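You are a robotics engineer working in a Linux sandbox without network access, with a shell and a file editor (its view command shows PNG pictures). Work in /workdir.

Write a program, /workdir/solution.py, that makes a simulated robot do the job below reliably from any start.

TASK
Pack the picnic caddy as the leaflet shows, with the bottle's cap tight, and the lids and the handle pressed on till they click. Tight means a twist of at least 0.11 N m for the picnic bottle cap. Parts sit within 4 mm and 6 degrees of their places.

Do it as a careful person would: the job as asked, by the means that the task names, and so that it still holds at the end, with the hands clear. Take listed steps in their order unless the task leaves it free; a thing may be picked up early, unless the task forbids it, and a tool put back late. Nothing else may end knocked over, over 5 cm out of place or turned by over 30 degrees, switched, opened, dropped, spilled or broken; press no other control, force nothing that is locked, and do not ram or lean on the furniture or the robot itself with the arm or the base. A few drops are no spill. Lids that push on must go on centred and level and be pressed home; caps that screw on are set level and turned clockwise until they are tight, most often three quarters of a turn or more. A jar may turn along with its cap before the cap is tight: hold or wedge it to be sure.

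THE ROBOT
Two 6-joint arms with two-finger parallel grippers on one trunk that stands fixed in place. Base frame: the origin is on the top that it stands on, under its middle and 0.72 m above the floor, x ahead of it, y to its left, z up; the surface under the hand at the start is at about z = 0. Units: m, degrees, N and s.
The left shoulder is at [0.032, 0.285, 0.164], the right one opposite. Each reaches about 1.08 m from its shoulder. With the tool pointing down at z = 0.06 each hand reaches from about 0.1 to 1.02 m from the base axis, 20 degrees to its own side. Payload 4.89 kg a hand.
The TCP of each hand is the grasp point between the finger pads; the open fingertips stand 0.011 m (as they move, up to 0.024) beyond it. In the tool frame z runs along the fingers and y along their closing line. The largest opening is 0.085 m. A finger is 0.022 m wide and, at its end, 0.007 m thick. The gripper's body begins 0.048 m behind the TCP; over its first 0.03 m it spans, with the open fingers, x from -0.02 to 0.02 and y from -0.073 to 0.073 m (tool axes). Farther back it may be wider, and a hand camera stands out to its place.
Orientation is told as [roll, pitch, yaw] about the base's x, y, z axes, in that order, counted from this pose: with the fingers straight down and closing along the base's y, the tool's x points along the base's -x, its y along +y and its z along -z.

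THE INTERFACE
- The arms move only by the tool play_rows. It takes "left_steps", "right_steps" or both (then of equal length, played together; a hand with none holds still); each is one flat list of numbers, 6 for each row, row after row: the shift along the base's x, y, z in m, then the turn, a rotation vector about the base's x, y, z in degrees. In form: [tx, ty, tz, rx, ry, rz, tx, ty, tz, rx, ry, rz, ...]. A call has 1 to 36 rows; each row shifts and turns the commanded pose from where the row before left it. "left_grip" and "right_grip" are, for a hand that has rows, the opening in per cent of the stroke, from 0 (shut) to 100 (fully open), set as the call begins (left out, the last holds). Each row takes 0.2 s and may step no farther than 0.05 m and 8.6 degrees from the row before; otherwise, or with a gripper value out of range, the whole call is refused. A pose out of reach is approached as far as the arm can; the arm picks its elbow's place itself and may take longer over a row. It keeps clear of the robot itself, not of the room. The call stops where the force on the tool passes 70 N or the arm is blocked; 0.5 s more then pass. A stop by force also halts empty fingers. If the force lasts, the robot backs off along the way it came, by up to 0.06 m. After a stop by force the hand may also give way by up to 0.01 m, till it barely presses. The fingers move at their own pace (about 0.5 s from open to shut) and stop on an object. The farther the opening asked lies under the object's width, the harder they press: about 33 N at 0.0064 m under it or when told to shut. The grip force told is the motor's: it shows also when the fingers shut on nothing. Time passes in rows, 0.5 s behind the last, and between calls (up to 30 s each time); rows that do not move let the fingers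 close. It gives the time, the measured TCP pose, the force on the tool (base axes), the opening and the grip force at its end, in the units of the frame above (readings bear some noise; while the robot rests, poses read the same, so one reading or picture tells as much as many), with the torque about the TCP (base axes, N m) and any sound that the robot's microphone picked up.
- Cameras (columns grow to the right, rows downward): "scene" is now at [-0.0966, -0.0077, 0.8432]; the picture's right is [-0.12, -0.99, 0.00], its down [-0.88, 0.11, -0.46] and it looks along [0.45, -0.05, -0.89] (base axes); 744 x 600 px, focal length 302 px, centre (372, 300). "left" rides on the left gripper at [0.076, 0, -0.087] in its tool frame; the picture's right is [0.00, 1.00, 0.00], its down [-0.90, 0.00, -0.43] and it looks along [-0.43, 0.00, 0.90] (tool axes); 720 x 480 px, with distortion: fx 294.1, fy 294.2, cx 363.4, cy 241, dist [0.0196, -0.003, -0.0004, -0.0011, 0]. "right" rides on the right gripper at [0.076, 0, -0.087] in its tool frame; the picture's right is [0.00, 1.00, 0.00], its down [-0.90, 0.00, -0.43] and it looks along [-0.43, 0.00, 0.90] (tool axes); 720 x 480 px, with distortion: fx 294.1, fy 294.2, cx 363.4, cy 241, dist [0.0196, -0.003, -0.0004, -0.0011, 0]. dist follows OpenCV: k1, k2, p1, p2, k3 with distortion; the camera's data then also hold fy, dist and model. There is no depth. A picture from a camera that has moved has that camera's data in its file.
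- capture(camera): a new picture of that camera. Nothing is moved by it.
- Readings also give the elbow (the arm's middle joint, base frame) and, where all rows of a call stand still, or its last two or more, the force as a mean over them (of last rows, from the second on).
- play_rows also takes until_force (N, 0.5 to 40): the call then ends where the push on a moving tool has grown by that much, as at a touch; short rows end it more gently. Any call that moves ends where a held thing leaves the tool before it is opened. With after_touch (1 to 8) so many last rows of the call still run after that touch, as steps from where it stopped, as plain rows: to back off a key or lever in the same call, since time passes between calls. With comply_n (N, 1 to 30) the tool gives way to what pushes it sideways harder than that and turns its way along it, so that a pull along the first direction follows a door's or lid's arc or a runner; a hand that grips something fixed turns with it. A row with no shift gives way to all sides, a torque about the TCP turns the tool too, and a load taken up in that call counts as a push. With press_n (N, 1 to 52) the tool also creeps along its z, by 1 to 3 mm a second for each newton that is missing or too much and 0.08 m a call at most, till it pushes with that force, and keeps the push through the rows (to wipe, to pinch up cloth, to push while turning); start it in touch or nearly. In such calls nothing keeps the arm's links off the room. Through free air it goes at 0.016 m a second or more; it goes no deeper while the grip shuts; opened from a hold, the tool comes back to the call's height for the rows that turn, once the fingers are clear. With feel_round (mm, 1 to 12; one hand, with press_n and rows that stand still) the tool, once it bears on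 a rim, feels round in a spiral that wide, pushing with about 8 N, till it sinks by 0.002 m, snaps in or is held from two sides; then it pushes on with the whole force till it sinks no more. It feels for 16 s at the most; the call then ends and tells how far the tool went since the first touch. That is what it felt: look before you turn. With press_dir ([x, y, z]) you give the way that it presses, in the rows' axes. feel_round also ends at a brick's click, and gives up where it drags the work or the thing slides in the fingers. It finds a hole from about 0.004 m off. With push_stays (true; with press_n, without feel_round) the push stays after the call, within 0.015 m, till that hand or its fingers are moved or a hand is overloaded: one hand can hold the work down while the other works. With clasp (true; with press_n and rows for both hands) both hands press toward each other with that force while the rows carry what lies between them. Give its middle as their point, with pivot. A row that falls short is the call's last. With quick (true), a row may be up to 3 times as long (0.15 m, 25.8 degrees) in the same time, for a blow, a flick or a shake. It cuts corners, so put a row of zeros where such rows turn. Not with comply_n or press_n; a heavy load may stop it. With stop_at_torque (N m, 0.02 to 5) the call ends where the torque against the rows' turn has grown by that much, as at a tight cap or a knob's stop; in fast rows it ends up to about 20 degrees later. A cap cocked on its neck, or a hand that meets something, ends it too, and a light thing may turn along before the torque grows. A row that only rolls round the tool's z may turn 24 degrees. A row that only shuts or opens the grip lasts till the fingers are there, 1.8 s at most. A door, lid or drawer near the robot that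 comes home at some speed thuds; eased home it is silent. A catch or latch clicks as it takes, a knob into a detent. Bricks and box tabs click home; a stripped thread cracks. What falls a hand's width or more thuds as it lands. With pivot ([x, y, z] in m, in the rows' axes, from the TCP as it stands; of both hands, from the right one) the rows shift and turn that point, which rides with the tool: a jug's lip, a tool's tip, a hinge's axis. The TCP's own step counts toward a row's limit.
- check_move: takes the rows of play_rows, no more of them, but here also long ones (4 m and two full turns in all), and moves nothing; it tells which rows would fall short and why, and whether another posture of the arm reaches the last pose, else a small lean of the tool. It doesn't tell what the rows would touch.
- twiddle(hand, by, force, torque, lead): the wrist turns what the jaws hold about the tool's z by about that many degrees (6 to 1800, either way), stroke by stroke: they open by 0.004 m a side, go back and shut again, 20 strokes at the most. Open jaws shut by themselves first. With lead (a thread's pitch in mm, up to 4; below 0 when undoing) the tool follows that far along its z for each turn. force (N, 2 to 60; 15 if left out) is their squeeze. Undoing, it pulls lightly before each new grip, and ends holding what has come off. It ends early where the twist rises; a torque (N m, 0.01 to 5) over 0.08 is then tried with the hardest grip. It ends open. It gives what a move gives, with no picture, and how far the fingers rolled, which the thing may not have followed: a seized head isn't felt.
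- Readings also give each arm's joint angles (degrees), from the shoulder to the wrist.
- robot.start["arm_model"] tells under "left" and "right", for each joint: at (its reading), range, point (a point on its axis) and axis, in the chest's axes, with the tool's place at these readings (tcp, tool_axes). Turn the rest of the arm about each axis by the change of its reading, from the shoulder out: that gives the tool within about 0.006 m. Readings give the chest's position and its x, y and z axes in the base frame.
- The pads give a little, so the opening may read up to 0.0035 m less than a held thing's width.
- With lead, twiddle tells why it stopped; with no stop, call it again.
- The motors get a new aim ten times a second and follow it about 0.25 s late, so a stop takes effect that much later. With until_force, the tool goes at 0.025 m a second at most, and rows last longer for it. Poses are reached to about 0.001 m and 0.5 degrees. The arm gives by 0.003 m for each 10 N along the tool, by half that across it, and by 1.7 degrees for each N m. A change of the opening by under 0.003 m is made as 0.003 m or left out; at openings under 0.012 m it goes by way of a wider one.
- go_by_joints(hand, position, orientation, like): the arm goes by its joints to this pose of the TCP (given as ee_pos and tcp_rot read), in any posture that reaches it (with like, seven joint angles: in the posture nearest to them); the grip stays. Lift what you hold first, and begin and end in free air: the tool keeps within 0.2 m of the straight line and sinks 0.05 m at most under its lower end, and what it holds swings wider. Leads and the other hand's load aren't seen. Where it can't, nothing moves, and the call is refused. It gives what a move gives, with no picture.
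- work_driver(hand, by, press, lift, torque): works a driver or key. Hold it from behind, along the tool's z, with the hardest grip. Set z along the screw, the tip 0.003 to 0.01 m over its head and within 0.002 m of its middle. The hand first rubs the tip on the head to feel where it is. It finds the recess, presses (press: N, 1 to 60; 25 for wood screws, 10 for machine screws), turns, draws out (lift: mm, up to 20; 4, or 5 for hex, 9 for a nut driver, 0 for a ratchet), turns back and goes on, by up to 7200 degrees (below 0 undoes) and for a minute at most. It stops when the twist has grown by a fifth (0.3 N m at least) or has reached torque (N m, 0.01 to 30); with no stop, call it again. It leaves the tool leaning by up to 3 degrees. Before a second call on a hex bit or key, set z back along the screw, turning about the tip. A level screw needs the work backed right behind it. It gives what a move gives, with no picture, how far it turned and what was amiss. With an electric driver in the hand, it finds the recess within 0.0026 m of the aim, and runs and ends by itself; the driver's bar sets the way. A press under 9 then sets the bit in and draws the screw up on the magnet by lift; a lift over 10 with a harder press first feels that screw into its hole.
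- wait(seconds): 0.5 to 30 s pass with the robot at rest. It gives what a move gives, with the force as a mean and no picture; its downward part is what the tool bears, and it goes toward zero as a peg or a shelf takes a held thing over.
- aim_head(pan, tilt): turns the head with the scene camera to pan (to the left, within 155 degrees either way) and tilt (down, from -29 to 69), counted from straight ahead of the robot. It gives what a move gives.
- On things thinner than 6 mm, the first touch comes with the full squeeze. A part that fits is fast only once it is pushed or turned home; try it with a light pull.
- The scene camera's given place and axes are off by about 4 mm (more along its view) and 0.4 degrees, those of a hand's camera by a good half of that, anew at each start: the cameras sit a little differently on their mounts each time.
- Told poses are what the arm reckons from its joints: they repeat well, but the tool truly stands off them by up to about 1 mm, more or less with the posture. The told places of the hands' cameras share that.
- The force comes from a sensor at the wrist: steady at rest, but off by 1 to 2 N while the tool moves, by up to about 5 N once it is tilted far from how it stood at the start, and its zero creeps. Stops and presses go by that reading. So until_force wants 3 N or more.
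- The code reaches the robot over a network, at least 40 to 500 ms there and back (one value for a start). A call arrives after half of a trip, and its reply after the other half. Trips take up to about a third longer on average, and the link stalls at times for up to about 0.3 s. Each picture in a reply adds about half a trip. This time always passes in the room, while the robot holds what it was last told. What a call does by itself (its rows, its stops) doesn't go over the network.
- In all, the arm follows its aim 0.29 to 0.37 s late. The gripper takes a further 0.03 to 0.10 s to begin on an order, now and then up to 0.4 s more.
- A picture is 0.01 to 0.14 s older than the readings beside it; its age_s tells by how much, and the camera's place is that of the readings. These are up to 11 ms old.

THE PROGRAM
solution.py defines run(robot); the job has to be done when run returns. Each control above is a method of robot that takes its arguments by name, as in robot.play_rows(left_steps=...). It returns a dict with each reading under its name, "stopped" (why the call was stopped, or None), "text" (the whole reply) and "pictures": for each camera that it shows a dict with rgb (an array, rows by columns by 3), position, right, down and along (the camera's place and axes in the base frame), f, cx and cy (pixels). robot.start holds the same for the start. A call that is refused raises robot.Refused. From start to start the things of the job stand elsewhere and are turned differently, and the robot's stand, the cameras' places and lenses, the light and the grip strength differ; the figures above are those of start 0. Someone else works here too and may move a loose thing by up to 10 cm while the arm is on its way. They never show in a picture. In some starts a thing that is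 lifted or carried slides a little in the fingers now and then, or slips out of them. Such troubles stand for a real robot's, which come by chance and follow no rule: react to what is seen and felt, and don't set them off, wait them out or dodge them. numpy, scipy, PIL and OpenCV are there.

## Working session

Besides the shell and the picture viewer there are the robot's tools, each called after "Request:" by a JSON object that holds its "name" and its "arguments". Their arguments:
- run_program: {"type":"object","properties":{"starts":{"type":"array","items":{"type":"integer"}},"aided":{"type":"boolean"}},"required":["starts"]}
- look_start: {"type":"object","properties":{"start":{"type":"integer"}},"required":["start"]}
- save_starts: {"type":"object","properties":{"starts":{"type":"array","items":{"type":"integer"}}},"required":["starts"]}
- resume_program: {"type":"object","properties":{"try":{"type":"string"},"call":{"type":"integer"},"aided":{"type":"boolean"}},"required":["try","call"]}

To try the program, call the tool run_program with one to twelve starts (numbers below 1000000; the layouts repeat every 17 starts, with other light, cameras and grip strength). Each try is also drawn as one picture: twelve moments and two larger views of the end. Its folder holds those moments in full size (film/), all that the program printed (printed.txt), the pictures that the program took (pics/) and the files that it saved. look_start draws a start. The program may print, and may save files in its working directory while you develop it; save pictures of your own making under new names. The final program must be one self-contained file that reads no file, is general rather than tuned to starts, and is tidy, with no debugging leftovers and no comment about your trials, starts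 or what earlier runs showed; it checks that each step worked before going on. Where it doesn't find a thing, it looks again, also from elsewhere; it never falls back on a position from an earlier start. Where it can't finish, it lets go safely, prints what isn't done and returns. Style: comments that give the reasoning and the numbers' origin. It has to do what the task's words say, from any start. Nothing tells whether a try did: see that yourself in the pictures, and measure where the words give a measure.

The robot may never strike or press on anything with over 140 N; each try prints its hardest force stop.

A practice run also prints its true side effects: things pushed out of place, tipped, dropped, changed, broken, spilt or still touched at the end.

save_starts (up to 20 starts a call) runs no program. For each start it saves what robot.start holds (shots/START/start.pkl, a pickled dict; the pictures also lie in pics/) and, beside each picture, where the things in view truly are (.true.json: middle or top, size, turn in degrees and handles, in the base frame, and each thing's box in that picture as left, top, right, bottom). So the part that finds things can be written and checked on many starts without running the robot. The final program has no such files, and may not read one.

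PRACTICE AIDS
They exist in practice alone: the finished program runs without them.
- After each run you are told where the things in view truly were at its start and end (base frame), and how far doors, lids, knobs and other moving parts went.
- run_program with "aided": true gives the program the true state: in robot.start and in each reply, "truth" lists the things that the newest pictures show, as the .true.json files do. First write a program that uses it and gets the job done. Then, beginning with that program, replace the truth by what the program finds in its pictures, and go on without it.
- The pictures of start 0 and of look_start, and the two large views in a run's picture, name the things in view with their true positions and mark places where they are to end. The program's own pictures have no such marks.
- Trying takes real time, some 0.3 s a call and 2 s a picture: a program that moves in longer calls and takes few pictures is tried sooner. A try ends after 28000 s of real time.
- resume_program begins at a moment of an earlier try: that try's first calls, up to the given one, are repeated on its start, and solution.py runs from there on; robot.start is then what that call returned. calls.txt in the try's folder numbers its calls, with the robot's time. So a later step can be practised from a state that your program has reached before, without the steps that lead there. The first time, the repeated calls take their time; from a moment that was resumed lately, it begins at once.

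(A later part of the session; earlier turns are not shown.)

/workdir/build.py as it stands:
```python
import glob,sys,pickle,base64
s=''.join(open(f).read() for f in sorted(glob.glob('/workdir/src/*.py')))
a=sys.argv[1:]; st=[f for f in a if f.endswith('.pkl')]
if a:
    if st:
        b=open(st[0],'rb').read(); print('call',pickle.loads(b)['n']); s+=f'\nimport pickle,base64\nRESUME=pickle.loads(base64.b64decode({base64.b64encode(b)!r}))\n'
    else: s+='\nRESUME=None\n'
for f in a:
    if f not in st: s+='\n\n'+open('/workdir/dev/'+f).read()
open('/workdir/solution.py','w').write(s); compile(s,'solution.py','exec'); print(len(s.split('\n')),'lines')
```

```bash
cd /workdir && cat src/90_job.py
```

```text
# ======================================================================================
# The job
# ======================================================================================
CLICKING = LIDS + ("handle",)
PUSHES = (15, 25, 35, 45, 52)  # N: push fits are told to take 5 to 45, and the robot gives up to 52
CAP_START, CAP_HOME, CAP_PITCH = 0.154, 0.148, 0.003  # its foot's heights on the bottle, felt with the arm
TIGHT = 0.17  # N m: half as much again as the task asks, for what the sensor may be off by


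def seat_for(table, kind):
    """Where the next part of this kind belongs."""
    if kind == "cap":  # it meets the thread 12 mm below the bottle's mouth
        host, place, depth = table.packed_of("bottle"), CAP_START * UP, 0.012
    elif kind in LIDS:  # its skirt meets the rim 10 mm before it is home
        host = table.packed_of(kind.replace("lid", "tub"))
        place, depth = (host.height - 0.0095) * UP, 0.010
    elif kind == "beaker" and table.packed_of(kind):  # the second one's shoulder rests on the first one's rim
        host, place, depth = table.packed_of(kind), 0.037 * UP, 0.031
    else:
        x, y = (WELLS.get(kind) or SLOTS[kind])[:2]
        host, place, depth = table.caddy, [x * MM, y * MM, WELL_FLOOR], CADDY_TOP - WELL_FLOOR
    return Seat(host, frame(place), depth, final=True)


def push_till_click(arms, hand, clicks, forces):
    """Pushes down harder and harder until more than so many clicks have been heard."""
    for force in forces:
        if arms.clicks > clicks or arms.press(hand, force, np.zeros((6, 6))):
            break
    return arms.clicks > clicks


def pack(table, kind):
    """Puts a part of this kind in its place."""
    arms, seat = table.arms, seat_for(table, kind)
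    if table.hold and table.hold.part.kind != kind:
        table.hold.set_down(table.hold.origin)
    if table.hold is None:
        fetch(table, kind, seat)
    hold, part, clicks = table.hold, table.hold.part, arms.clicks
    hold.seat = seat
    try:
        hold.carry(seat)
        hold.insert(seat)
    except Setback:
        # A fresh grip may do better. But a flat part would not find its rack again from afar.
        if table.hold and table.caddy and (part.is_round or hold.is_over(hold.origin)):
            hold.set_down(hold.origin)
        raise
    # While it is held, it stays level. More than 35 N would make it slide in the fingers.
    if kind in CLICKING and push_till_click(arms, hold.hand, clicks, PUSHES[:1 if hold.grip.by_edges else 3]):
        table.fast.add(part)
    table.put(part, frame(seat.pose[:3, 3], rot_z(yaw_of(part.pose))))
    hold.let_go()
    if part not in table.fast:  # a click is proof enough; the others have to show in their place
        view = arms.look(hold.hand)
        table.see_caddy(view)
        if not (table.see_packed([view], part)
                or table.see_packed(table.look_over(hold.hand, part.middle, (0.25, 0.25, 0.25)), part)):
            raise table.lose(part, "is not in its place", seat)


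def reach_packed(table, part, most_lean):
    plan = reach(table, part, most_lean)
    if plan is None:
        raise Setback(f"there is no way to reach the {part.kind}")
    return plan


def press_home(table, part):
    """Presses on the middle of a part with the shut fingertips."""
    arms, plan = table.arms, reach_packed(table, part, 45)
    clicks = arms.clicks
    clicked = touch_top(arms, plan.hand, part) and push_till_click(arms, plan.hand, clicks, PUSHES)
    arms.straight(plan.hand, shifted(plan.pick, HOVER * UP))
    if not clicked:  # then it is hardly seated as it should be
        raise table.lose(part, "does not click", seat_for(table, part.kind))
    table.fast.add(part)


def clockwise_roll(arms, hand):
    """The last joint's angle, counted clockwise as seen from above; the left arm is a mirror image."""
    return arms.joints(hand)[5] * MIRROR[hand][1]


def free_rolls(table, hand):
    """The range of clockwise rolls, round the present one, over which a hand on the cap has room."""
    joints, now = table.arms.joints(hand), clockwise_roll(table.arms, hand)
    rolls = np.arange(JOINT_LOW[5] + 6, JOINT_HIGH[5] - 5, 5.0)
    others = [thing for thing in table.things if thing.kind not in ("bottle", "cap")]
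    sweep = Sweep(hand, others, table.arms.capsules(hand), table.arms.opening(hand) + 0.012)
    blocked = rolls[sweep.slack([np.r_[joints[:5], roll * MIRROR[hand][1]] for roll in rolls]).min(1) < 0.004]
    return max([rolls[0], *(blocked[blocked < now] + 5)]), min([rolls[-1], *(blocked[blocked > now] - 5)])


def tighten(table, cap):
    """Turns the cap clockwise, stroke by stroke, until it resists with the twist asked for. A push
    from above wedges the bottle against the floor of its well, so that it does not turn along."""
    arms = table.arms
    plan = reach_packed(table, cap, 0)
    hand, grip = plan.hand, plan.grip
    roll = functools.partial(clockwise_roll, arms, hand)
    home = table.packed_of("bottle").pose[2, 3] + CAP_HOME
    close_on(table, plan)
    low, high = free_rolls(table, hand)
    low = max(low, min(roll(), high - 215))  # a stroke is 210 degrees at most
    first_roll, turned, stopped = roll(), 0.0, None
    for _ in range(20):
        start = roll()  # one call to a grip, because its stop counts the twist from where it began
        rows = [[0, 0, 0, 0, 0, -6]] * int(np.clip((high - start) / 6, 0, 35)) + [[0] * 6]
        # The thread is two turns long. Well past that the bottle is turning along, and needs more push.
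        stopped = arms.press(hand, 20 if turned < 1000 else 35, rows, stop_at_torque=TIGHT)
        turned += roll() - start
        arms.set_opening(hand, grip.release)
        if stopped or turned > 1500:
            break
        sunk = min(CAP_PITCH * turned / 360, cap.pose[2, 3] - home)
        rolls = np.linspace(roll(), low, int(abs(roll() - low) / 20) + 2)
        arms.straight(hand, shifted(plan.pick, (0.003 - sunk) * UP) @ frame(axes=rot_z(rolls[0] - first_roll)))
        arms.rows(hand, [[0, 0, 0, 0, 0, -step] for step in np.diff(rolls)])
        arms.straight(hand, shifted(plan.pick, -sunk * UP) @ frame(axes=rot_z(low - first_roll)))
        arms.set_opening(hand, grip.width - 0.008)
    arms.straight(hand, shifted(arms.tool(hand), (HOVER - 0.015) * UP))
    # A cap that is cocked on its neck resists too, but it stands higher than one that is home.
    cap.pose = frame([*cap.pose[:2, 3], (cap.pose[2, 3] + home) / 2])
    table.put(cap, fit(cap, [arms.look(hand)], table.things, [1, 1, 3, 0, 0, 0], (8, 5, 3, 2, 1.5))[0])
    if "torque" not in str(stopped) or cap.pose[2, 3] > home + 0.003:
        raise Setback("the cap is not tight yet")
    table.fast.add(cap)


def steps_left(table):
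    """What the leaflet still asks for, in its order, as (words, function, argument)."""
    packed, steps = list(table.packed), []
    for kind in PARTS:
        part = next((part for part in packed if part.kind == kind), None)
        if part is None:
            steps.append((f"pack the {kind}", pack, kind))
        else:
            packed.remove(part)
        if kind == "cap" and part not in table.fast:
            steps.append(("tighten the cap", tighten, part))
        if kind in CLICKING and part not in table.fast:
            steps.append((f"press the {kind} home", press_home, part))
    return steps


def leave(table):
    """Sets down whatever is still in a hand and takes both hands away."""
    for _ in range(3):
        try:
            if table.hold:
                table.hold.set_down(table.hold.origin)
            for hand in HANDS:
                table.park(hand)
            return
        except Setback as setback:
            print(f"Setback: {setback}.")
    if table.hold:  # there is no way back, so it is lowered till it bears on whatever is under it
        hand, part = table.hold.hand, table.hold.part
        lowest = apply(part.pose, part.skin)[:, 2].min()
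        table.arms.straight(hand, shifted(table.arms.tool(hand), -lowest * UP), 0.005, until_force=4)
        table.hold.let_go()


def work(table):
    """Takes the steps in turn. After a setback it finds what was lost and begins the step anew."""
    setbacks = collections.Counter()  # for each step; seven allow for a slip, a moved part and some new grips
    while (steps := steps_left(table)) and setbacks[len(steps)] < 7:
        words, step, argument = steps[0]
        due = ["caddy"] + PARTS[:len(table.packed) + 1]
        try:
            if table.ground is None:
                table.first_survey()
            elif table.lost or table.missing(due):
                table.find(due)
            else:
                step(table, argument)
                table.tried = []
        except Setback as setback:
            print(f"Setback: {setback}.")
            setbacks[len(steps)] += setback.weight


def run(robot):
    table = Table(Arms(robot))
    try:
        work(table)
    finally:
        leave(table)
        undone = [words for words, _, _ in steps_left(table)]
        print("Not done: " + ", ".join(undone) + "." if undone else "The caddy is packed.")
```

```bash
cd /workdir && sed -n 247,272p runs/040_start205/log.txt | cut -c1-220; sed -n 76,106p src/20_parts.py; sed -n 20,70p src/40_plan.py
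```

```text
== pack the spoon
   plan right lean 0 cost 0.74
#216 t=432 play_ r n=2 {'right_grip': 100.0} p=[ 332.7 -255.7  166.8] F=[-0.8 -1.5 -0.7] T=[ 0.14 -0.1  -0.01] w=85.2/0   
#218 t=440 play_ r n=36  p=[ 276.9 -501.8  190.3] F=[ 0.4 -0.1  0.2] T=[ 0.02  0.07 -0.02] w=85.2/0   
#219 t=441 play_ r n=2  p=[ 276.5 -502.7  190.3] F=[ 0.6 -0.1  0.4] T=[ 0.02  0.11 -0.02] w=85.2/0   
#220 capture right shot55
     fit spoon d=[ 0.   -0.44 -0.  ] r=[0.1  0.   2.28] share=0.54 n=65 err=[-0.6  0.8  0.5]
     fit spoon d=[ 0.   -0.44 -0.  ] r=[ 0.11 -0.    2.29] share=0.54 n=65 err=[-0.6  0.8  0.5]
     fit spoon d=[-0.03 -6.3  -0.09] r=[ 2.98  0.   -0.85] share=0.21 n=65 err=[0.7 0.8 0.7]
     fit spoon d=[ 0.   -1.03 -0.  ] r=[ 0.13 -0.    0.01] share=0.06 n=65 err=[5.9 0.5 0.3]
     fit spoon d=[-0.12  6.84 -0.34] r=[-5.69  0.    2.05] share=0.54 n=65 err=[-0.5  0.9  0.5]
     fit spoon d=[-0.    2.33 -0.  ] r=[-0.26 -0.    0.02] share=0.08 n=65 err=[-5.   1.   0.2]
#221 t=442 play_ r n=3  p=[ 275.8 -502.6  175.7] F=[ 0.3 -0.6  0.6] T=[ 0.08  0.04 -0.01] w=85.2/0   
#222 capture right shot56
     fit spoon d=[-0.   0.2 -0. ] r=[-0.04 -0.    1.04] share=0.54 n=65 err=[-0.4  0.8  0.5]
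     fit spoon d=[-0.   0.2 -0. ] r=[-0.05  0.    1.04] share=0.54 n=65 err=[-0.4  0.8  0.5]
     fit spoon d=[-0.01 -6.28 -0.1 ] r=[ 3.09 -0.   -0.35] share=0.20 n=65 err=[0.3 0.8 0.7]
     fit spoon d=[ 0.   -0.75 -0.  ] r=[ 0.24 -0.    0.06] share=0.06 n=65 err=[5.8 0.8 0.3]
     fit spoon d=[ 0.02  7.09 -0.15] r=[-3.83  0.   -0.55] share=0.38 n=65 err=[-0.7  0.8  0.7]
     fit spoon d=[-0.    0.09 -0.  ] r=[-0.06  0.    0.02] share=0.02 n=65 err=[-7.7  0.8 -0.1]
#223 t=445 play_ r n=10 {'until_force': 6, 'right_grip': 32.941} p=[ 276.  -502.9  134.9] F=[ 0.3 -0.3  0.9] T=[0.04 0.05 0.  ] w=28.3/0   
#224 t=447 play_ r n=2 {'right_grip': 0.0} p=[ 276.1 -502.9  135. ] F=[ 1.2 -0.2  0.6] T=[0.01 0.01 0.  ] w=5.5/40   
#225 t=449 play_ r n=8  p=[ 276.3 -503.1  190.1] F=[ 0.5 -0.9 -0.5] T=[ 0.12  0.07 -0.01] w=1.2/36   
SETBACK the spoon has slipped out of the fingers
#227 t=451 play_ r n=7  p=[ 340.4 -527.4  250.2] F=[ 0.1 -0.6 -0.1] T=[ 0.08  0.03 -0.02] w=1.2/36   
#228 capture right shot57
    "beaker": [lathe((23.5, 0), (23.5, 30)), lathe((27.2, 30), (27.2, 67))],
    "small tub": [lathe((21.2, 0), (21.2, 49.5))],
    "medium tub": [lathe((24.2, 0), (24.2, 59.5))],
    "large tub": [lathe((27.2, 0), (27.2, 69.5))],
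    "small lid": [lathe((24.2, 0), (24.2, 13))],
    "medium lid": [lathe((27.2, 0), (27.2, 13))],
    "large lid": [lathe((30.2, 0), (30.2, 13))],
    "fork": [Solid(False, [(6, 2.5, 0), (6, 2.5, 70), (4, 2, 94), (12, 2, 104), (10.7, 1.2, 136)])],
    "spoon": [Solid(False, [(6, 2.5, 0), (6, 2.5, 70), (4, 2, 98)]),
              Solid(False, [(4, 0.5, 98), (11, 0.5, 105), (14, 0.5, 117), (11, 0.5, 130), (4, 0.5, 137)], y=-3)],
    "handle": [block(14, 3.5, 0, 152), block(21, 12, 26, 30), Loop(44, 158, 195, 12, 5.5)],
    "rack": [block(27, 16, 0, 29)],  # the wood round one flat part's slot
    "leaflet": [Solid(False, [(210, 96.5, 0), (210, 3, 265)])],
    "gift box": [block(125, 85, 0, 210)],
    "wall": [block(10, 1500, 0, 1500)],
    "next bench": [block(600, 300, 0, 300)],  # beside the table, with cartons on it
    "shroud": [block(220, 180, -500, 176)],  # all that a caddy may fill after it was moved by 10 cm
}
SIZES = ("small", "medium", "large")
TUBS = tuple(size + " tub" for size in SIZES)
LIDS = tuple(size + " lid" for size in SIZES)
FLAT = ("fork", "spoon", "handle")
ENDS_ALIKE = ("cap",) + TUBS + LIDS  # their outline does not tell which end is the open one
PARTS = ["bottle", "cap", "beaker", "beaker", "spoon", "fork", *TUBS, *LIDS, "handle"]  # in the leaflet's order

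# The caddy's x runs to the right of the leaflet's view from above, its y to the back.
# Wells are (x, y, radius) and slots (x, y, half x, half y), measured on the caddy's top.
WELLS = {"bottle": (-80, 40, 29.0), "beaker": (80, 40, 24.4), "small tub": (-80, -43, 22.1),
         "medium tub": (0, -43, 25.1), "large tub": (80, -43, 28.1)}
SLOTS = {"fork": (-22, 50, 6.5, 3.03), "spoon": (22, 50, 6.5, 3.03), "handle": (0, 0, 15.5, 4.35)}
CADDY_TOP, WELL_FLOOR = 0.036, 0.006
        """The tool's pose in the part's frame."""
        axes = rot_z(spin) @ rot_y(-self.lean) @ TOOL_DOWN @ rot_z(self.twist)
        return frame(self.height * UP - self.ahead * axes[:, 2], axes)


ALL_ROUND, BY_FACES, BY_EDGES = np.arange(0, 360, 10), (0, 180), (90, 270)


def both_ways(leans):
    """The leans to either side, each with the size of its cosine and its sine."""
    return [(lean, abs(np.cos(np.radians(lean))), abs(np.sin(np.radians(lean))))
            for lean in sorted({*leans, *(-lean for lean in leans)})]


def top_grips(width, low, leans, spins=ALL_ROUND, cost=0.0):
    """Grips with the lowest corner of the 22 mm wide pads so high on the part."""
    return [Grip(width, low + 8 * cos + 11 * sin, 8, lean, spins, cost) for lean, cos, sin in both_ways(leans)]


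def edge_grips(width, height, leans, past):
    """Grips on the edges of a flat part that lies on the table; the pads reach so far past its middle."""
    return [Grip(width, height, (past - 11 * cos) / sin, lean, BY_EDGES, 3, room=14)
            for lean, cos, sin in both_ways(leans)]


# Parts are taken near their top, so that the pads stay over the caddy when they are home. Grips
# that lean by 30 degrees or more also serve to stand a part up that lies on its side.
GRIPS = {
    "bottle": top_grips(32, 147, (0, 20, 40)) + top_grips(56, 88, (30, 45, 60), cost=0.5),
    "cap": top_grips(41, 5, (0, 15, 30, 45)),
    "beaker": top_grips(54, 46, (0, 20, 32, 45, 60)),
    "small tub": top_grips(42, 36, (0, 20, 32, 45, 60)),
    "medium tub": top_grips(48, 42, (0, 20, 32, 45, 60)),
    "large tub": top_grips(54, 50, (0, 20, 32, 45, 60)),
    "small lid": top_grips(49, 3, (0, 15, 30, 45)),
    "medium lid": top_grips(55, 3, (0, 15, 30, 45)),
    "large lid": top_grips(61, 3, (0, 15, 30, 45)),
    "fork": top_grips(4, 108, (0, 10, 20, 30), BY_FACES) + edge_grips(12, 50, (40, 50, 60), 0.8),
    "spoon": top_grips(6, 106, (0, 10, 20, 30), BY_FACES) + edge_grips(12, 50, (40, 50, 60), 0.8),
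    "handle": top_grips(11.5, 184, (0, 10, 20, 30), BY_FACES) + edge_grips(32, 112, (40, 50, 60), 5),
}


def any_grips(part):
    """Many more grips, for a part that has fallen and lies close to other things or on its head:
    all along it, from either end, with little room beside the pads, and across its two ends."""
    leans, length = (45, 68, 90, 112, 135), part.height / MM
    if part.kind == "handle":  # to the fingers its stem is a wedge, 40 mm wide at the collar and 28 at the loop
        return [grip for width, height in ((38, 52), (35, 82), (32, 112), (30, 135))
                for grip in edge_grips(width, height, leans, 5)]
    if not part.is_round:
```

```bash
cd /workdir && python build.py && python -m py_compile solution.py && wc -l solution.py && awk 'length>120' solution.py | wc -l && grep -n -i "truth\|hook\|open(" solution.py; cp solution.py /tmp/final_v2.py; diff /tmp/final_v1.py /tmp/final_v2.py | grep -c '^[<>]'
```

```text
2090 lines
2089 solution.py
0
61
```

Request:
{"name": "run_program", "arguments": {"starts": [210,211,212,213,214,215]}}

```text
start 210: the program ran to its end; ended at 1064 s after 449 calls; force stops 0; side effects: none; picture: runs/041_start210/film.png
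truly, at the start (base frame, m): picnic caddy middle [0.466, -0.039, 0.018], turned 89.0 degrees; small picnic tub middle [0.2, 0.204, 0.025], turned 16.0 degrees; medium picnic tub middle [0.294, 0.364, 0.03], turned 9.0 degrees; large picnic tub middle [0.346, 0.268, 0.035], turned 20.0 degrees; picnic bottle middle [0.234, 0.022, 0.083], turned -75.0 degrees; picnic beaker middle [0.156, -0.097, 0.034], turned -7.0 degrees; picnic beaker middle [0.493, 0.204, 0.034], turned 86.0 degrees; picnic fork middle [0.282, -0.356, 0.074], turned -90.0 degrees; picnic spoon middle [0.278, -0.304, 0.073], turned -90.0 degrees; small tub lid middle [0.516, 0.321, 0.007], turned -157.0 degrees; medium tub lid middle [0.292, 0.135, 0.007], turned -150.0 degrees; large tub lid middle [0.403, 0.139, 0.007], turned -118.0 degrees; picnic bottle cap middle [0.339, 0.049, 0.011], turned 172.0 degrees; caddy handle middle [0.42, -0.35, 0.108], turned -90.0 degrees; leaflet middle [0.666, 0.318, 0.133], turned -92.0 degrees
truly, at the end (base frame, m): picnic caddy middle [0.466, -0.039, 0.018], turned 89.0 degrees; small picnic tub middle [0.508, -0.12, 0.031], turned -55.0 degrees; medium picnic tub middle [0.509, -0.04, 0.036], turned 27.0 degrees; large picnic tub middle [0.511, 0.04, 0.041], turned 54.0 degrees; picnic bottle middle [0.425, -0.118, 0.089], turned -78.0 degrees; picnic beaker middle [0.428, 0.041, 0.04], turned -34.0 degrees; picnic beaker middle [0.429, 0.041, 0.077], turned 37.0 degrees; picnic fork middle [0.416, -0.06, 0.075], turned 89.0 degrees; picnic spoon middle [0.417, -0.017, 0.074], turned 89.0 degrees; small tub lid middle [0.508, -0.12, 0.053], turned 62.0 degrees; medium tub lid middle [0.509, -0.04, 0.063], turned 149.0 degrees; large tub lid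 middle [0.511, 0.04, 0.073], turned -169.0 degrees; picnic bottle cap middle [0.425, -0.118, 0.165], turned 157.0 degrees; caddy handle middle [0.466, -0.039, 0.11], turned 89.0 degrees
Setback: the medium tub has slipped out of the fingers.
The caddy is packed.

start 211: the program ran to its end; ended at 760 s after 383 calls; force stops 0; side effects: none; picture: runs/041_start211/film.png
truly, at the start (base frame, m): picnic caddy middle [0.316, -0.027, 0.018], turned 175.0 degrees; small picnic tub middle [0.401, 0.105, 0.025], turned 163.0 degrees; medium picnic tub middle [0.507, 0.244, 0.03], turned 52.0 degrees; large picnic tub middle [0.531, -0.044, 0.035], turned 55.0 degrees; picnic bottle middle [0.516, -0.259, 0.083], turned 32.0 degrees; picnic beaker middle [0.292, -0.485, 0.034], turned 86.0 degrees; picnic beaker middle [0.334, 0.204, 0.034], turned -5.0 degrees; picnic fork middle [0.282, -0.356, 0.074], turned -90.0 degrees; picnic spoon middle [0.278, -0.304, 0.073], turned -90.0 degrees; small tub lid middle [0.402, 0.32, 0.007], turned -59.0 degrees; medium tub lid middle [0.312, 0.333, 0.007], turned -178.0 degrees; large tub lid middle [0.121, 0.158, 0.007], turned -29.0 degrees; picnic bottle cap middle [0.499, -0.345, 0.011], turned 43.0 degrees; caddy handle middle [0.42, -0.35, 0.108], turned -90.0 degrees; leaflet middle [0.679, 0.253, 0.133], turned -94.0 degrees; picnic gift box middle [0.71, -0.5, 0.105], turned -86.0 degrees
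truly, at the end (base frame, m): picnic caddy middle [0.316, -0.027, 0.018], turned 175.0 degrees; small picnic tub middle [0.399, 0.008, 0.031], turned 19.0 degrees; medium picnic tub middle [0.32, 0.016, 0.036], turned 28.0 degrees; large picnic tub middle [0.24, 0.023, 0.041], turned 60.0 degrees; picnic bottle middle [0.393, -0.073, 0.089], turned 33.0 degrees; picnic beaker middle [0.233, -0.059, 0.077], turned -179.0 degrees; picnic beaker middle [0.234, -0.059, 0.04], turned -70.0 degrees; picnic fork middle [0.334, -0.08, 0.075], turned 175.0 degrees; picnic spoon middle [0.291, -0.074, 0.074], turned 175.0 degrees; small tub lid middle [0.399, 0.008, 0.053], turned 176.0 degrees; medium tub lid middle [0.32, 0.016, 0.063], turned -153.0 degrees; large tub lid middle [0.24, 0.023, 0.073], turned -33.0 degrees; picnic bottle cap middle [0.393, -0.073, 0.165], turned 51.0 degrees; caddy handle middle [0.316, -0.027, 0.11], turned 175.0 degrees
The caddy is packed.

start 212: the program ran to its end; ended at 1421 s after 558 calls; force stops 0; side effects: none; picture: runs/041_start212/film.png
truly, at the start (base frame, m): picnic caddy middle [0.278, -0.11, 0.018], turned -179.0 degrees; small picnic tub middle [0.332, 0.043, 0.025], turned 12.0 degrees; medium picnic tub middle [0.296, 0.282, 0.03], turned 171.0 degrees; large picnic tub middle [0.441, 0.048, 0.035], turned -162.0 degrees; picnic bottle middle [0.539, -0.272, 0.083], turned -11.0 degrees; picnic beaker middle [0.348, 0.193, 0.034], turned -135.0 degrees; small tub lid middle [0.41, 0.299, 0.007], turned -84.0 degrees; medium tub lid middle [0.485, 0.203, 0.007], turned -103.0 degrees; large tub lid middle [0.42, 0.384, 0.007], turned 77.0 degrees; picnic bottle cap middle [0.545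, -0.474, 0.011], turned 150.0 degrees; caddy handle middle [0.42, -0.4, 0.108], turned -90.0 degrees; leaflet middle [0.667, 0.264, 0.133], turned -92.0 degrees; tumbler shipping case middle [0.7, -1.04, 0.068], turned -87.0 degrees; picnic gift box middle [0.71, -0.55, 0.105], turned -86.0 degrees
truly, at the end (base frame, m): picnic caddy middle [0.278, -0.111, 0.018], turned -179.0 degrees; small picnic tub middle [0.358, -0.068, 0.031], turned -28.0 degrees; medium picnic tub middle [0.278, -0.068, 0.036], turned -159.0 degrees; large picnic tub middle [0.198, -0.069, 0.041], turned -153.0 degrees; picnic bottle middle [0.36, -0.15, 0.089], turned -14.0 degrees; picnic beaker middle [0.199, -0.15, 0.077], turned -119.0 degrees; picnic beaker middle [0.199, -0.15, 0.04], turned -147.0 degrees; picnic fork middle [0.3, -0.16, 0.075], turned -179.0 degrees; picnic spoon middle [0.257, -0.16, 0.074], turned -179.0 degrees; small tub lid middle [0.358, -0.068, 0.053], turned 61.0 degrees; medium tub lid middle [0.278, -0.068, 0.063], turned -143.0 degrees; large tub lid middle [0.198, -0.069, 0.073], turned 59.0 degrees; picnic bottle cap middle [0.36, -0.15, 0.165], turned -126.0 degrees; caddy handle middle [0.278, -0.111, 0.11], turned -180.0 degrees
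Setback: the large tub has slipped out of the fingers.
Setback: the large tub is not where it was.
The caddy is packed.

start 213: the program ran to its end; ended at 797 s after 384 calls; force stops 0; side effects: none; picture: runs/041_start213/film.png
truly, at the start (base frame, m): picnic caddy middle [0.287, 0.027, 0.018], turned -2.0 degrees; medium picnic tub middle [0.489, 0.088, 0.03], turned 112.0 degrees; large picnic tub middle [0.477, -0.126, 0.035], turned -71.0 degrees; picnic bottle middle [0.581, -0.108, 0.083], turned 43.0 degrees; picnic beaker middle [0.32, -0.175, 0.034], turned 148.0 degrees; picnic beaker middle [0.509, 0.19, 0.034], turned -51.0 degrees; picnic fork middle [0.282, -0.356, 0.074], turned -90.0 degrees; picnic spoon middle [0.278, -0.304, 0.073], turned -90.0 degrees; small tub lid middle [0.339, 0.168, 0.007], turned -108.0 degrees; large tub lid middle [0.494, 0.414, 0.007], turned -107.0 degrees; picnic bottle cap middle [0.172, -0.247, 0.011], turned 22.0 degrees; caddy handle middle [0.42, -0.35, 0.108], turned -90.0 degrees; leaflet middle [0.687, 0.227, 0.133], turned -95.0 degrees; picnic gift box middle [0.71, -0.5, 0.105], turned -86.0 degrees
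truly, at the end (base frame, m): picnic caddy middle [0.287, 0.027, 0.018], turned -2.0 degrees; small picnic tub middle [0.206, -0.014, 0.031], turned 55.0 degrees; medium picnic tub middle [0.286, -0.015, 0.036], turned 79.0 degrees; large picnic tub middle [0.366, -0.019, 0.041], turned 57.0 degrees; picnic bottle middle [0.209, 0.07, 0.089], turned 62.0 degrees; picnic beaker middle [0.369, 0.065, 0.04], turned 146.0 degrees; picnic beaker middle [0.369, 0.065, 0.077], turned -83.0 degrees; picnic fork middle [0.267, 0.078, 0.075], turned -2.0 degrees; picnic spoon middle [0.311, 0.077, 0.074], turned -2.0 degrees; small tub lid middle [0.206, -0.014, 0.053], turned 39.0 degrees; medium tub lid middle [0.286, -0.015, 0.063], turned -80.0 degrees; large tub lid middle [0.366, -0.019, 0.073], turned -129.0 degrees; picnic bottle cap middle [0.209, 0.07, 0.165], turned -10.0 degrees; caddy handle middle [0.287, 0.027, 0.11], turned -3.0 degrees
The caddy is packed.

start 214: the program ran to its end; ended at 851 s after 443 calls; force stops 0; side effects: none; picture: runs/041_start214/film.png
truly, at the start (base frame, m): picnic caddy middle [0.358, -0.075, 0.018], turned -92.0 degrees; small picnic tub middle [0.387, 0.228, 0.025], turned -34.0 degrees; medium picnic tub middle [0.482, 0.13, 0.03], turned -119.0 degrees; large picnic tub middle [0.523, -0.037, 0.035], turned -144.0 degrees; picnic bottle middle [0.546, -0.255, 0.083], turned 149.0 degrees; picnic beaker middle [0.212, -0.019, 0.034], turned 170.0 degrees; picnic beaker middle [0.428, 0.387, 0.034], turned -22.0 degrees; picnic fork middle [0.282, -0.456, 0.074], turned -90.0 degrees; picnic spoon middle [0.278, -0.404, 0.073], turned -90.0 degrees; small tub lid middle [0.207, 0.125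, 0.007], turned 13.0 degrees; medium tub lid middle [0.609, -0.116, 0.007], turned -169.0 degrees; large tub lid middle [0.301, 0.299, 0.007], turned 4.0 degrees; picnic bottle cap middle [0.637, -0.366, 0.011], turned -1.0 degrees; caddy handle middle [0.42, -0.45, 0.108], turned -90.0 degrees; leaflet middle [0.703, 0.165, 0.133], turned -94.0 degrees
truly, at the end (base frame, m): picnic caddy middle [0.358, -0.075, 0.018], turned -92.0 degrees; small picnic tub middle [0.319, 0.006, 0.031], turned -9.0 degrees; medium picnic tub middle [0.315, -0.072, 0.036], turned -142.0 degrees; large picnic tub middle [0.312, -0.153, 0.041], turned -131.0 degrees; picnic bottle middle [0.402, 0.003, 0.089], turned -158.0 degrees; picnic beaker middle [0.396, -0.155, 0.04], turned 129.0 degrees; picnic beaker middle [0.395, -0.155, 0.077], turned -25.0 degrees; picnic fork middle [0.411, -0.054, 0.075], turned -92.0 degrees; picnic spoon middle [0.407, -0.099, 0.074], turned -92.0 degrees; small tub lid middle [0.319, 0.006, 0.053], turned 38.0 degrees; medium tub lid middle [0.315, -0.072, 0.063], turned -162.0 degrees; large tub lid middle [0.312, -0.153, 0.073], turned 62.0 degrees; picnic bottle cap middle [0.402, 0.003, 0.165], turned 11.0 degrees; caddy handle middle [0.358, -0.075, 0.11], turned -93.0 degrees
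Setback: the spoon has slipped out of the fingers.
Setback: the fork has slipped out of the fingers.
The caddy is packed.

start 215: the program ran to its end; ended at 864 s after 407 calls; force stops 0; side effects: none; picture: runs/041_start215/film.png
truly, at the start (base frame, m): picnic caddy middle [0.355, -0.07, 0.018], turned -16.0 degrees; small picnic tub middle [0.388, 0.104, 0.025], turned 157.0 degrees; medium picnic tub middle [0.413, 0.349, 0.03], turned -118.0 degrees; large picnic tub middle [0.092, 0.234, 0.035], turned 32.0 degrees; picnic bottle middle [0.122, 0.024, 0.083], turned -129.0 degrees; picnic beaker middle [0.558, -0.143, 0.034], turned 59.0 degrees; picnic beaker middle [0.362, 0.214, 0.034], turned 111.0 degrees; picnic spoon middle [0.228, -0.354, 0.073], turned -90.0 degrees; small tub lid middle [0.481, 0.193, 0.007], turned 67.0 degrees; medium tub lid middle [0.218, 0.11, 0.007], turned -75.0 degrees; large tub lid middle [0.179, 0.23, 0.007], turned -4.0 degrees; picnic bottle cap middle [0.423, -0.272, 0.011], turned -132.0 degrees; caddy handle middle [0.37, -0.4, 0.108], turned -90.0 degrees; leaflet middle [0.636, 0.225, 0.133], turned -93.0 degrees; picnic gift box middle [0.66, -0.55, 0.105], turned -86.0 degrees
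truly, at the end (base frame, m): picnic caddy middle [0.355, -0.07, 0.018], turned -16.0 degrees; small picnic tub middle [0.266, -0.09, 0.031], turned -19.0 degrees; medium picnic tub middle [0.344, -0.111, 0.036], turned 137.0 degrees; large picnic tub middle [0.421, -0.133, 0.041], turned -55.0 degrees; picnic bottle middle [0.288, -0.009, 0.089], turned -109.0 degrees; picnic beaker middle [0.442, -0.052, 0.077], turned 64.0 degrees; picnic beaker middle [0.443, -0.052, 0.04], turned 55.0 degrees; picnic fork middle [0.348, -0.015, 0.075], turned -16.0 degrees; picnic spoon middle [0.389, -0.029, 0.074], turned -16.0 degrees; small tub lid middle [0.266, -0.09, 0.053], turned 101.0 degrees; medium tub lid middle [0.344, -0.111, 0.063], turned 109.0 degrees; large tub lid middle [0.421, -0.133, 0.073], turned -40.0 degrees; picnic bottle cap middle [0.288, -0.009, 0.165], turned -124.0 degrees; caddy handle middle [0.355, -0.07, 0.11], turned -15.0 degrees
Setback: the large tub is not where it was.
The caddy is packed.
```

View /workdir/runs/041_start214/film.png

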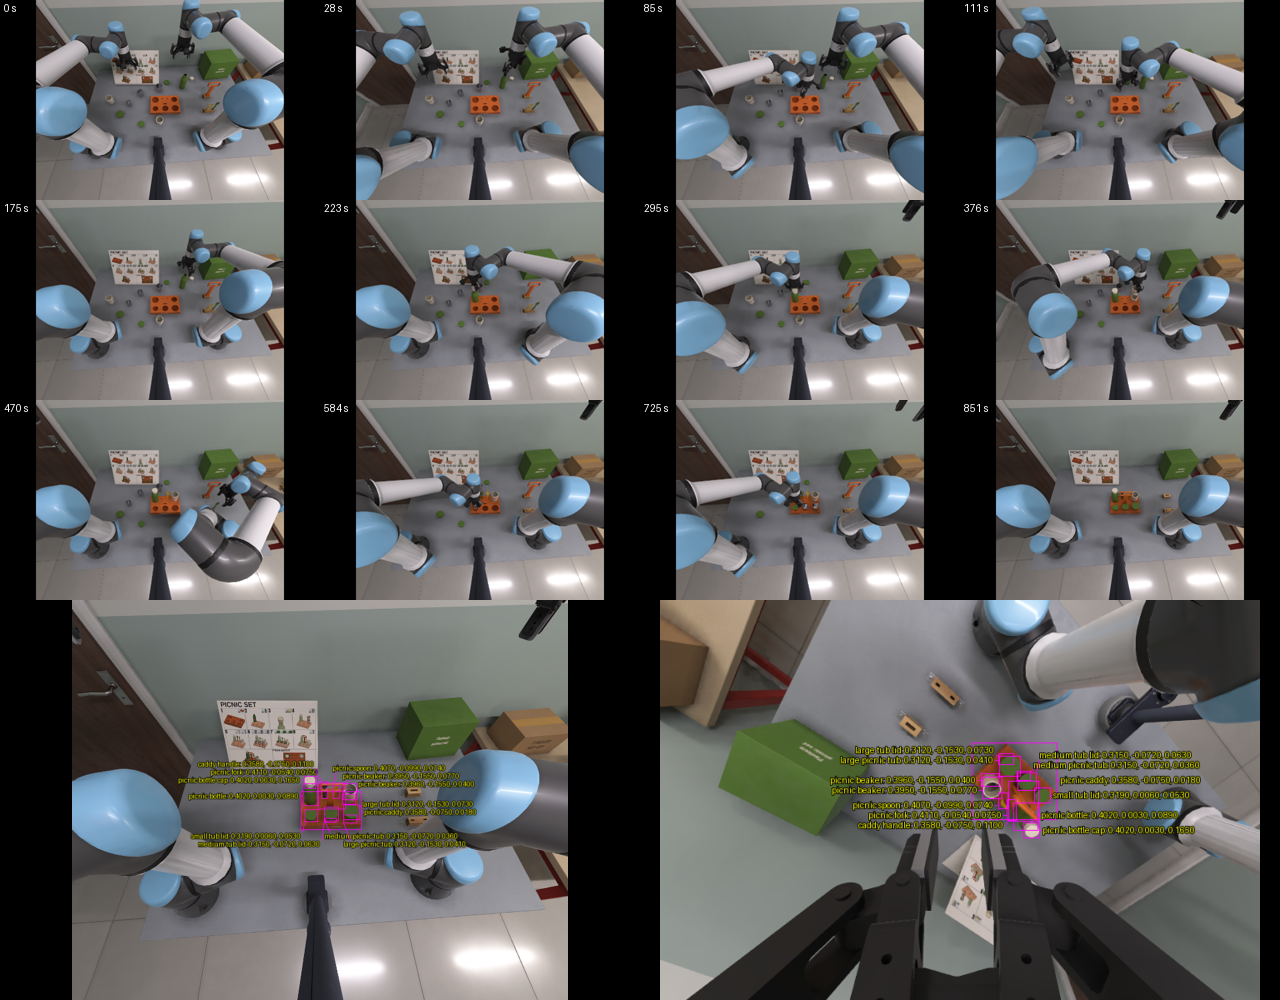

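```bash
cd /workdir; ls runs/041_start214 | head -20; wc runs/041_start214/calls.txt; grep -n -i "thud\|crack\|left the\|click" runs/041_start214/calls.txt | cut -c1-200 | head -20; ls dev
```

```text
calls.txt
film
film.png
pics
printed.txt
solution.py
 443 1772 9452 runs/041_start214/calls.txt
base0.py
col.py
collect0.py
data.py
drop.py
drop2.py
ed.py
exp1.py
exp2.py
exp3.py
exp4.py
exp5.py
exp6.py
hook.py
kin.py
layouts.py
leaf.py
lib.py
look.py
meas0.py
meas1.py
pics.py
polar.py
recal.py
run_close.py
run_servo.py
run_survey.py
short.py
shots.py
show.py
swing.py
t_col.py
t_col2.py
t_crit.py
t_dbg.py
t_end.py
t_false.py
t_find.py
t_first.py
t_flat.py
t_fork.py
t_hand.py
t_lie.py
t_loose.py
t_marg.py
t_marg2.py
t_mc.py
t_multi.py
t_nb.py
t_on.py
t_on2.py
t_piv.py
t_plan.py
t_refind.py
t_search.py
t_self.py
t_self2.py
t_self3.py
t_self4.py
t_shape.py
t_spots.py
t_state.py
t_tips0.py
t_tips1.py
t_tips2.py
t_tips3.py
t_x.py
vis.py
```

Request:
{"name": "run_program", "arguments": {"starts": [216,217,218,219,220,221]}}

```text
start 216: the program ran to its end; ended at 976 s after 481 calls; force stops 0; side effects: none; picture: runs/042_start216/film.png
truly, at the start (base frame, m): picnic caddy middle [0.437, -0.225, 0.018], turned 89.0 degrees; small picnic tub middle [0.213, -0.305, 0.025], turned -93.0 degrees; medium picnic tub middle [0.433, 0.135, 0.03], turned 124.0 degrees; large picnic tub middle [0.387, 0.039, 0.035], turned -140.0 degrees; picnic bottle middle [0.144, -0.516, 0.083], turned -141.0 degrees; picnic beaker middle [0.295, -0.424, 0.034], turned -48.0 degrees; picnic beaker middle [0.251, -0.15, 0.034], turned -32.0 degrees; picnic fork middle [0.282, -0.556, 0.074], turned -90.0 degrees; picnic spoon middle [0.278, -0.504, 0.073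], turned -90.0 degrees; small tub lid middle [0.41, 0.256, 0.007], turned 59.0 degrees; medium tub lid middle [0.136, 0.06, 0.007], turned 31.0 degrees; large tub lid middle [0.219, 0.226, 0.007], turned 114.0 degrees; picnic bottle cap middle [0.603, -0.34, 0.011], turned 49.0 degrees; caddy handle middle [0.42, -0.55, 0.108], turned -90.0 degrees; leaflet middle [0.671, 0.072, 0.133], turned -81.0 degrees
truly, at the end (base frame, m): picnic caddy middle [0.437, -0.225, 0.018], turned 89.0 degrees; medium picnic tub middle [0.481, -0.226, 0.036], turned 124.0 degrees; large picnic tub middle [0.482, -0.145, 0.041], turned -48.0 degrees; picnic bottle middle [0.397, -0.304, 0.089], turned -70.0 degrees; picnic beaker middle [0.399, -0.142, 0.077], turned 7.0 degrees; picnic beaker middle [0.399, -0.143, 0.04], turned -32.0 degrees; picnic fork middle [0.387, -0.246, 0.075], turned 89.0 degrees; picnic spoon middle [0.387, -0.203, 0.074], turned 89.0 degrees; small tub lid middle [0.48, -0.306, 0.053], turned -9.0 degrees; medium tub lid middle [0.481, -0.226, 0.063], turned -90.0 degrees; large tub lid middle [0.482, -0.145, 0.073], turned 173.0 degrees; picnic bottle cap middle [0.397, -0.304, 0.165], turned 90.0 degrees; caddy handle middle [0.437, -0.225, 0.11], turned 89.0 degrees
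Setback: the small tub is not where it was.
Setback: the large tub has slipped out of the fingers.
The caddy is packed.

start 217: the program ran to its end; ended at 831 s after 397 calls; force stops 0; side effects: none; picture: runs/042_start217/film.png
truly, at the start (base frame, m): picnic caddy middle [0.361, 0.029, 0.018], turned 179.0 degrees; small picnic tub middle [0.237, -0.1, 0.025], turned 21.0 degrees; medium picnic tub middle [0.134, 0.08, 0.03], turned -110.0 degrees; large picnic tub middle [0.302, 0.384, 0.035], turned -107.0 degrees; picnic bottle middle [0.518, -0.215, 0.027], turned 70.0 degrees; picnic beaker middle [0.494, -0.135, 0.034], turned 166.0 degrees; picnic beaker middle [0.346, 0.161, 0.034], turned 172.0 degrees; picnic fork middle [0.232, -0.406, 0.074], turned -90.0 degrees; picnic spoon middle [0.228, -0.354, 0.073], turned -90.0 degrees; small tub lid middle [0.28, 0.257, 0.007], turned -105.0 degrees; medium tub lid middle [0.53, -0.079, 0.007], turned -90.0 degrees; picnic bottle cap middle [0.454, -0.304, 0.011], turned 84.0 degrees; caddy handle middle [0.37, -0.4, 0.108], turned -90.0 degrees; leaflet middle [0.622, 0.244, 0.133], turned -86.0 degrees
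truly, at the end (base frame, m): picnic caddy middle [0.361, 0.029, 0.018], turned 179.0 degrees; medium picnic tub middle [0.363, 0.071, 0.036], turned -51.0 degrees; large picnic tub middle [0.283, 0.074, 0.041], turned -119.0 degrees; picnic bottle middle [0.442, -0.012, 0.089], turned 116.0 degrees; picnic beaker middle [0.281, -0.01, 0.077], turned 176.0 degrees; picnic beaker middle [0.281, -0.01, 0.04], turned 151.0 degrees; picnic fork middle [0.383, -0.021, 0.075], turned 179.0 degrees; picnic spoon middle [0.339, -0.021, 0.074], turned 179.0 degrees; small tub lid middle [0.443, 0.07, 0.053], turned 34.0 degrees; medium tub lid middle [0.363, 0.071, 0.063], turned 50.0 degrees; large tub lid middle [0.283, 0.074, 0.073], turned -66.0 degrees; picnic bottle cap middle [0.442, -0.012, 0.165], turned 138.0 degrees; caddy handle middle [0.361, 0.029, 0.11], turned 179.0 degrees
The caddy is packed.

start 218: the program ran to its end; ended at 790 s after 402 calls; force stops 0; side effects: none; picture: runs/042_start218/film.png
truly, at the start (base frame, m): picnic caddy middle [0.324, -0.241, 0.018], turned 160.0 degrees; small picnic tub middle [0.452, 0.019, 0.025], turned 70.0 degrees; medium picnic tub middle [0.1, 0.111, 0.03], turned 165.0 degrees; large picnic tub middle [0.186, 0.301, 0.035], turned -143.0 degrees; picnic bottle middle [0.583, -0.413, 0.083], turned -139.0 degrees; picnic beaker middle [0.539, -0.223, 0.034], turned 137.0 degrees; picnic beaker middle [0.322, 0.207, 0.034], turned 6.0 degrees; small tub lid middle [0.282, -0.054, 0.007], turned 178.0 degrees; medium tub lid middle [0.492, 0.225, 0.007], turned -52.0 degrees; large tub lid middle [0.063, -0.09, 0.007], turned -169.0 degrees; caddy handle middle [0.42, -0.55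, 0.108], turned -90.0 degrees; leaflet middle [0.679, 0.087, 0.133], turned -91.0 degrees; picnic gift box middle [0.71, -0.7, 0.105], turned -86.0 degrees
truly, at the end (base frame, m): picnic caddy middle [0.324, -0.241, 0.018], turned 160.0 degrees; medium picnic tub middle [0.34, -0.2, 0.036], turned 65.0 degrees; large picnic tub middle [0.264, -0.173, 0.041], turned 157.0 degrees; picnic bottle middle [0.387, -0.305, 0.089], turned -156.0 degrees; picnic beaker middle [0.235, -0.251, 0.04], turned 167.0 degrees; picnic beaker middle [0.235, -0.251, 0.077], turned 156.0 degrees; picnic fork middle [0.328, -0.293, 0.075], turned 160.0 degrees; picnic spoon middle [0.288, -0.279, 0.074], turned 160.0 degrees; small tub lid middle [0.415, -0.226, 0.053], turned -161.0 degrees; medium tub lid middle [0.34, -0.2, 0.063], turned -52.0 degrees; large tub lid middle [0.264, -0.173, 0.073], turned 116.0 degrees; picnic bottle cap middle [0.387, -0.305, 0.165], turned 38.0 degrees; caddy handle middle [0.324, -0.241, 0.11], turned 160.0 degrees
Setback: the beaker has slipped out of the fingers.
The caddy is packed.

start 219: the program ran to its end; ended at 1342 s after 483 calls; force stops 0; side effects: none; picture: runs/042_start219/film.png
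truly, at the start (base frame, m): picnic caddy middle [0.289, -0.136, 0.018], turned 130.0 degrees; small picnic tub middle [0.539, 0.343, 0.025], turned -175.0 degrees; medium picnic tub middle [0.401, 0.171, 0.03], turned 78.0 degrees; large picnic tub middle [0.328, 0.285, 0.035], turned 73.0 degrees; picnic bottle middle [0.506, -0.055, 0.083], turned 129.0 degrees; picnic beaker middle [0.509, -0.165, 0.034], turned -69.0 degrees; picnic beaker middle [0.42, 0.071, 0.034], turned -176.0 degrees; picnic fork middle [0.282, -0.406, 0.074], turned -90.0 degrees; picnic spoon middle [0.278, -0.354, 0.073], turned -90.0 degrees; small tub lid middle [0.243, 0.208, 0.007], turned 174.0 degrees; medium tub lid middle [0.177, 0.095, 0.007], turned -136.0 degrees; picnic bottle cap middle [0.35, -0.497, 0.011], turned -112.0 degrees; caddy handle middle [0.42, -0.4, 0.108], turned -90.0 degrees; leaflet middle [0.685, 0.234, 0.133], turned -89.0 degrees; picnic gift box middle [0.71, -0.55, 0.105], turned -86.0 degrees
truly, at the end (base frame, m): picnic caddy middle [0.289, -0.136, 0.018], turned 130.0 degrees; small picnic tub middle [0.374, -0.168, 0.031], turned 86.0 degrees; medium picnic tub middle [0.791, -0.265, 0.024], turned -65.0 degrees; large picnic tub middle [0.328, 0.285, 0.035], turned 73.0 degrees; picnic bottle middle [0.311, -0.222, 0.089], turned 69.0 degrees; picnic beaker middle [0.207, -0.099, 0.04], turned -59.0 degrees; picnic beaker middle [0.207, -0.099, 0.077], turned 164.0 degrees; picnic fork middle [0.264, -0.185, 0.075], turned 130.0 degrees; picnic spoon middle [0.237, -0.151, 0.074], turned 130.0 degrees; small tub lid middle [0.243, 0.208, 0.007], turned 174.0 degrees; medium tub lid middle [0.177, 0.095, 0.007], turned -136.0 degrees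; large tub lid middle [0.234, 0.442, 0.007], turned 142.0 degrees; picnic bottle cap middle [0.311, -0.222, 0.165], turned -16.0 degrees; caddy handle middle [0.42, -0.4, 0.108], turned -90.0 degrees
Setback: the bottle has slipped out of the fingers.
Setback: the medium tub has slipped out of the fingers.
Setback: the medium tub has slipped out of the fingers.
Setback: the medium tub has slipped out of the fingers.
Setback: the medium tub was not between the fingers.
Setback: cannot find the medium tub.
Not done: pack the medium tub, pack the large tub, pack the small lid, press the small lid home, pack the medium lid, press the medium lid home, pack the large lid, press the large lid home, pack the handle, press the handle home.

start 220: the program ran to its end; ended at 769 s after 392 calls; force stops 0; side effects: none; picture: runs/042_start220/film.png
truly, at the start (base frame, m): picnic caddy middle [0.281, -0.241, 0.018], turned 146.0 degrees; small picnic tub middle [0.257, 0.168, 0.025], turned -84.0 degrees; medium picnic tub middle [0.331, 0.37, 0.03], turned 125.0 degrees; large picnic tub middle [0.426, -0.053, 0.035], turned 156.0 degrees; picnic bottle middle [0.519, -0.23, 0.083], turned 143.0 degrees; picnic beaker middle [0.187, -0.05, 0.034], turned -113.0 degrees; picnic beaker middle [0.222, 0.251, 0.034], turned 76.0 degrees; small tub lid middle [0.35, 0.16, 0.007], turned 180.0 degrees; medium tub lid middle [0.437, 0.177, 0.007], turned -91.0 degrees; large tub lid middle [0.256, 0.068, 0.007], turned -53.0 degrees; picnic bottle cap middle [0.443, -0.491, 0.011], turned -56.0 degrees; caddy handle middle [0.37, -0.45, 0.108], turned -90.0 degrees; picnic gift box middle [0.66, -0.6, 0.105], turned -86.0 degrees; leaflet middle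 [0.648, 0.132, 0.133], turned -87.0 degrees
truly, at the end (base frame, m): picnic caddy middle [0.281, -0.241, 0.018], turned 146.0 degrees; small picnic tub middle [0.372, -0.252, 0.031], turned -96.0 degrees; medium picnic tub middle [0.306, -0.206, 0.036], turned 157.0 degrees; large picnic tub middle [0.239, -0.161, 0.041], turned 132.0 degrees; picnic bottle middle [0.325, -0.321, 0.089], turned 156.0 degrees; picnic beaker middle [0.192, -0.228, 0.04], turned -98.0 degrees; picnic beaker middle [0.191, -0.229, 0.077], turned 37.0 degrees; picnic fork middle [0.271, -0.295, 0.075], turned 146.0 degrees; picnic spoon middle [0.234, -0.27, 0.074], turned 146.0 degrees; small tub lid middle [0.372, -0.252, 0.053], turned -94.0 degrees; medium tub lid middle [0.306, -0.206, 0.063], turned -95.0 degrees; large tub lid middle [0.239, -0.161, 0.073], turned -87.0 degrees; picnic bottle cap middle [0.325, -0.321, 0.165], turned -58.0 degrees; caddy handle middle [0.281, -0.241, 0.11], turned 145.0 degrees
The caddy is packed.

start 221: the program ran to its end; ended at 930 s after 411 calls; force stops 0; side effects: none; picture: runs/042_start221/film.png
truly, at the start (base frame, m): picnic caddy middle [0.319, -0.074, 0.018], turned -92.0 degrees; small picnic tub middle [0.506, 0.133, 0.025], turned -103.0 degrees; medium picnic tub middle [0.292, 0.362, 0.03], turned 83.0 degrees; large picnic tub middle [0.217, 0.14, 0.035], turned -172.0 degrees; picnic bottle middle [0.164, -0.333, 0.083], turned 50.0 degrees; picnic beaker middle [0.501, -0.388, 0.034], turned -21.0 degrees; picnic beaker middle [0.475, -0.105, 0.034], turned 56.0 degrees; picnic fork middle [0.282, -0.406, 0.074], turned -90.0 degrees; picnic spoon middle [0.278, -0.354, 0.073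], turned -90.0 degrees; small tub lid middle [0.322, 0.276, 0.007], turned -14.0 degrees; medium tub lid middle [0.41, 0.136, 0.007], turned -12.0 degrees; large tub lid middle [0.14, 0.3, 0.007], turned -66.0 degrees; picnic bottle cap middle [0.502, -0.269, 0.011], turned -84.0 degrees; caddy handle middle [0.42, -0.4, 0.108], turned -90.0 degrees; leaflet middle [0.675, 0.122, 0.133], turned -97.0 degrees; picnic gift box middle [0.71, -0.55, 0.105], turned -86.0 degrees
truly, at the end (base frame, m): picnic caddy middle [0.32, -0.074, 0.018], turned -92.0 degrees; small picnic tub middle [0.28, 0.006, 0.031], turned 5.0 degrees; medium picnic tub middle [0.277, -0.074, 0.036], turned 151.0 degrees; large picnic tub middle [0.275, -0.152, 0.041], turned -137.0 degrees; picnic bottle middle [0.362, 0.004, 0.089], turned 44.0 degrees; picnic beaker middle [0.359, -0.154, 0.077], turned 47.0 degrees; picnic beaker middle [0.358, -0.155, 0.04], turned 45.0 degrees; picnic fork middle [0.37, -0.054, 0.075], turned -92.0 degrees; picnic spoon middle [0.369, -0.097, 0.074], turned -92.0 degrees; small tub lid middle [0.28, 0.006, 0.053], turned 104.0 degrees; medium tub lid middle [0.277, -0.074, 0.063], turned 97.0 degrees; large tub lid middle [0.275, -0.152, 0.073], turned 162.0 degrees; picnic bottle cap middle [0.362, 0.004, 0.165], turned -35.0 degrees; caddy handle middle [0.32, -0.074, 0.11], turned -92.0 degrees
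Setback: the large tub is not where it was.
The caddy is packed.
```

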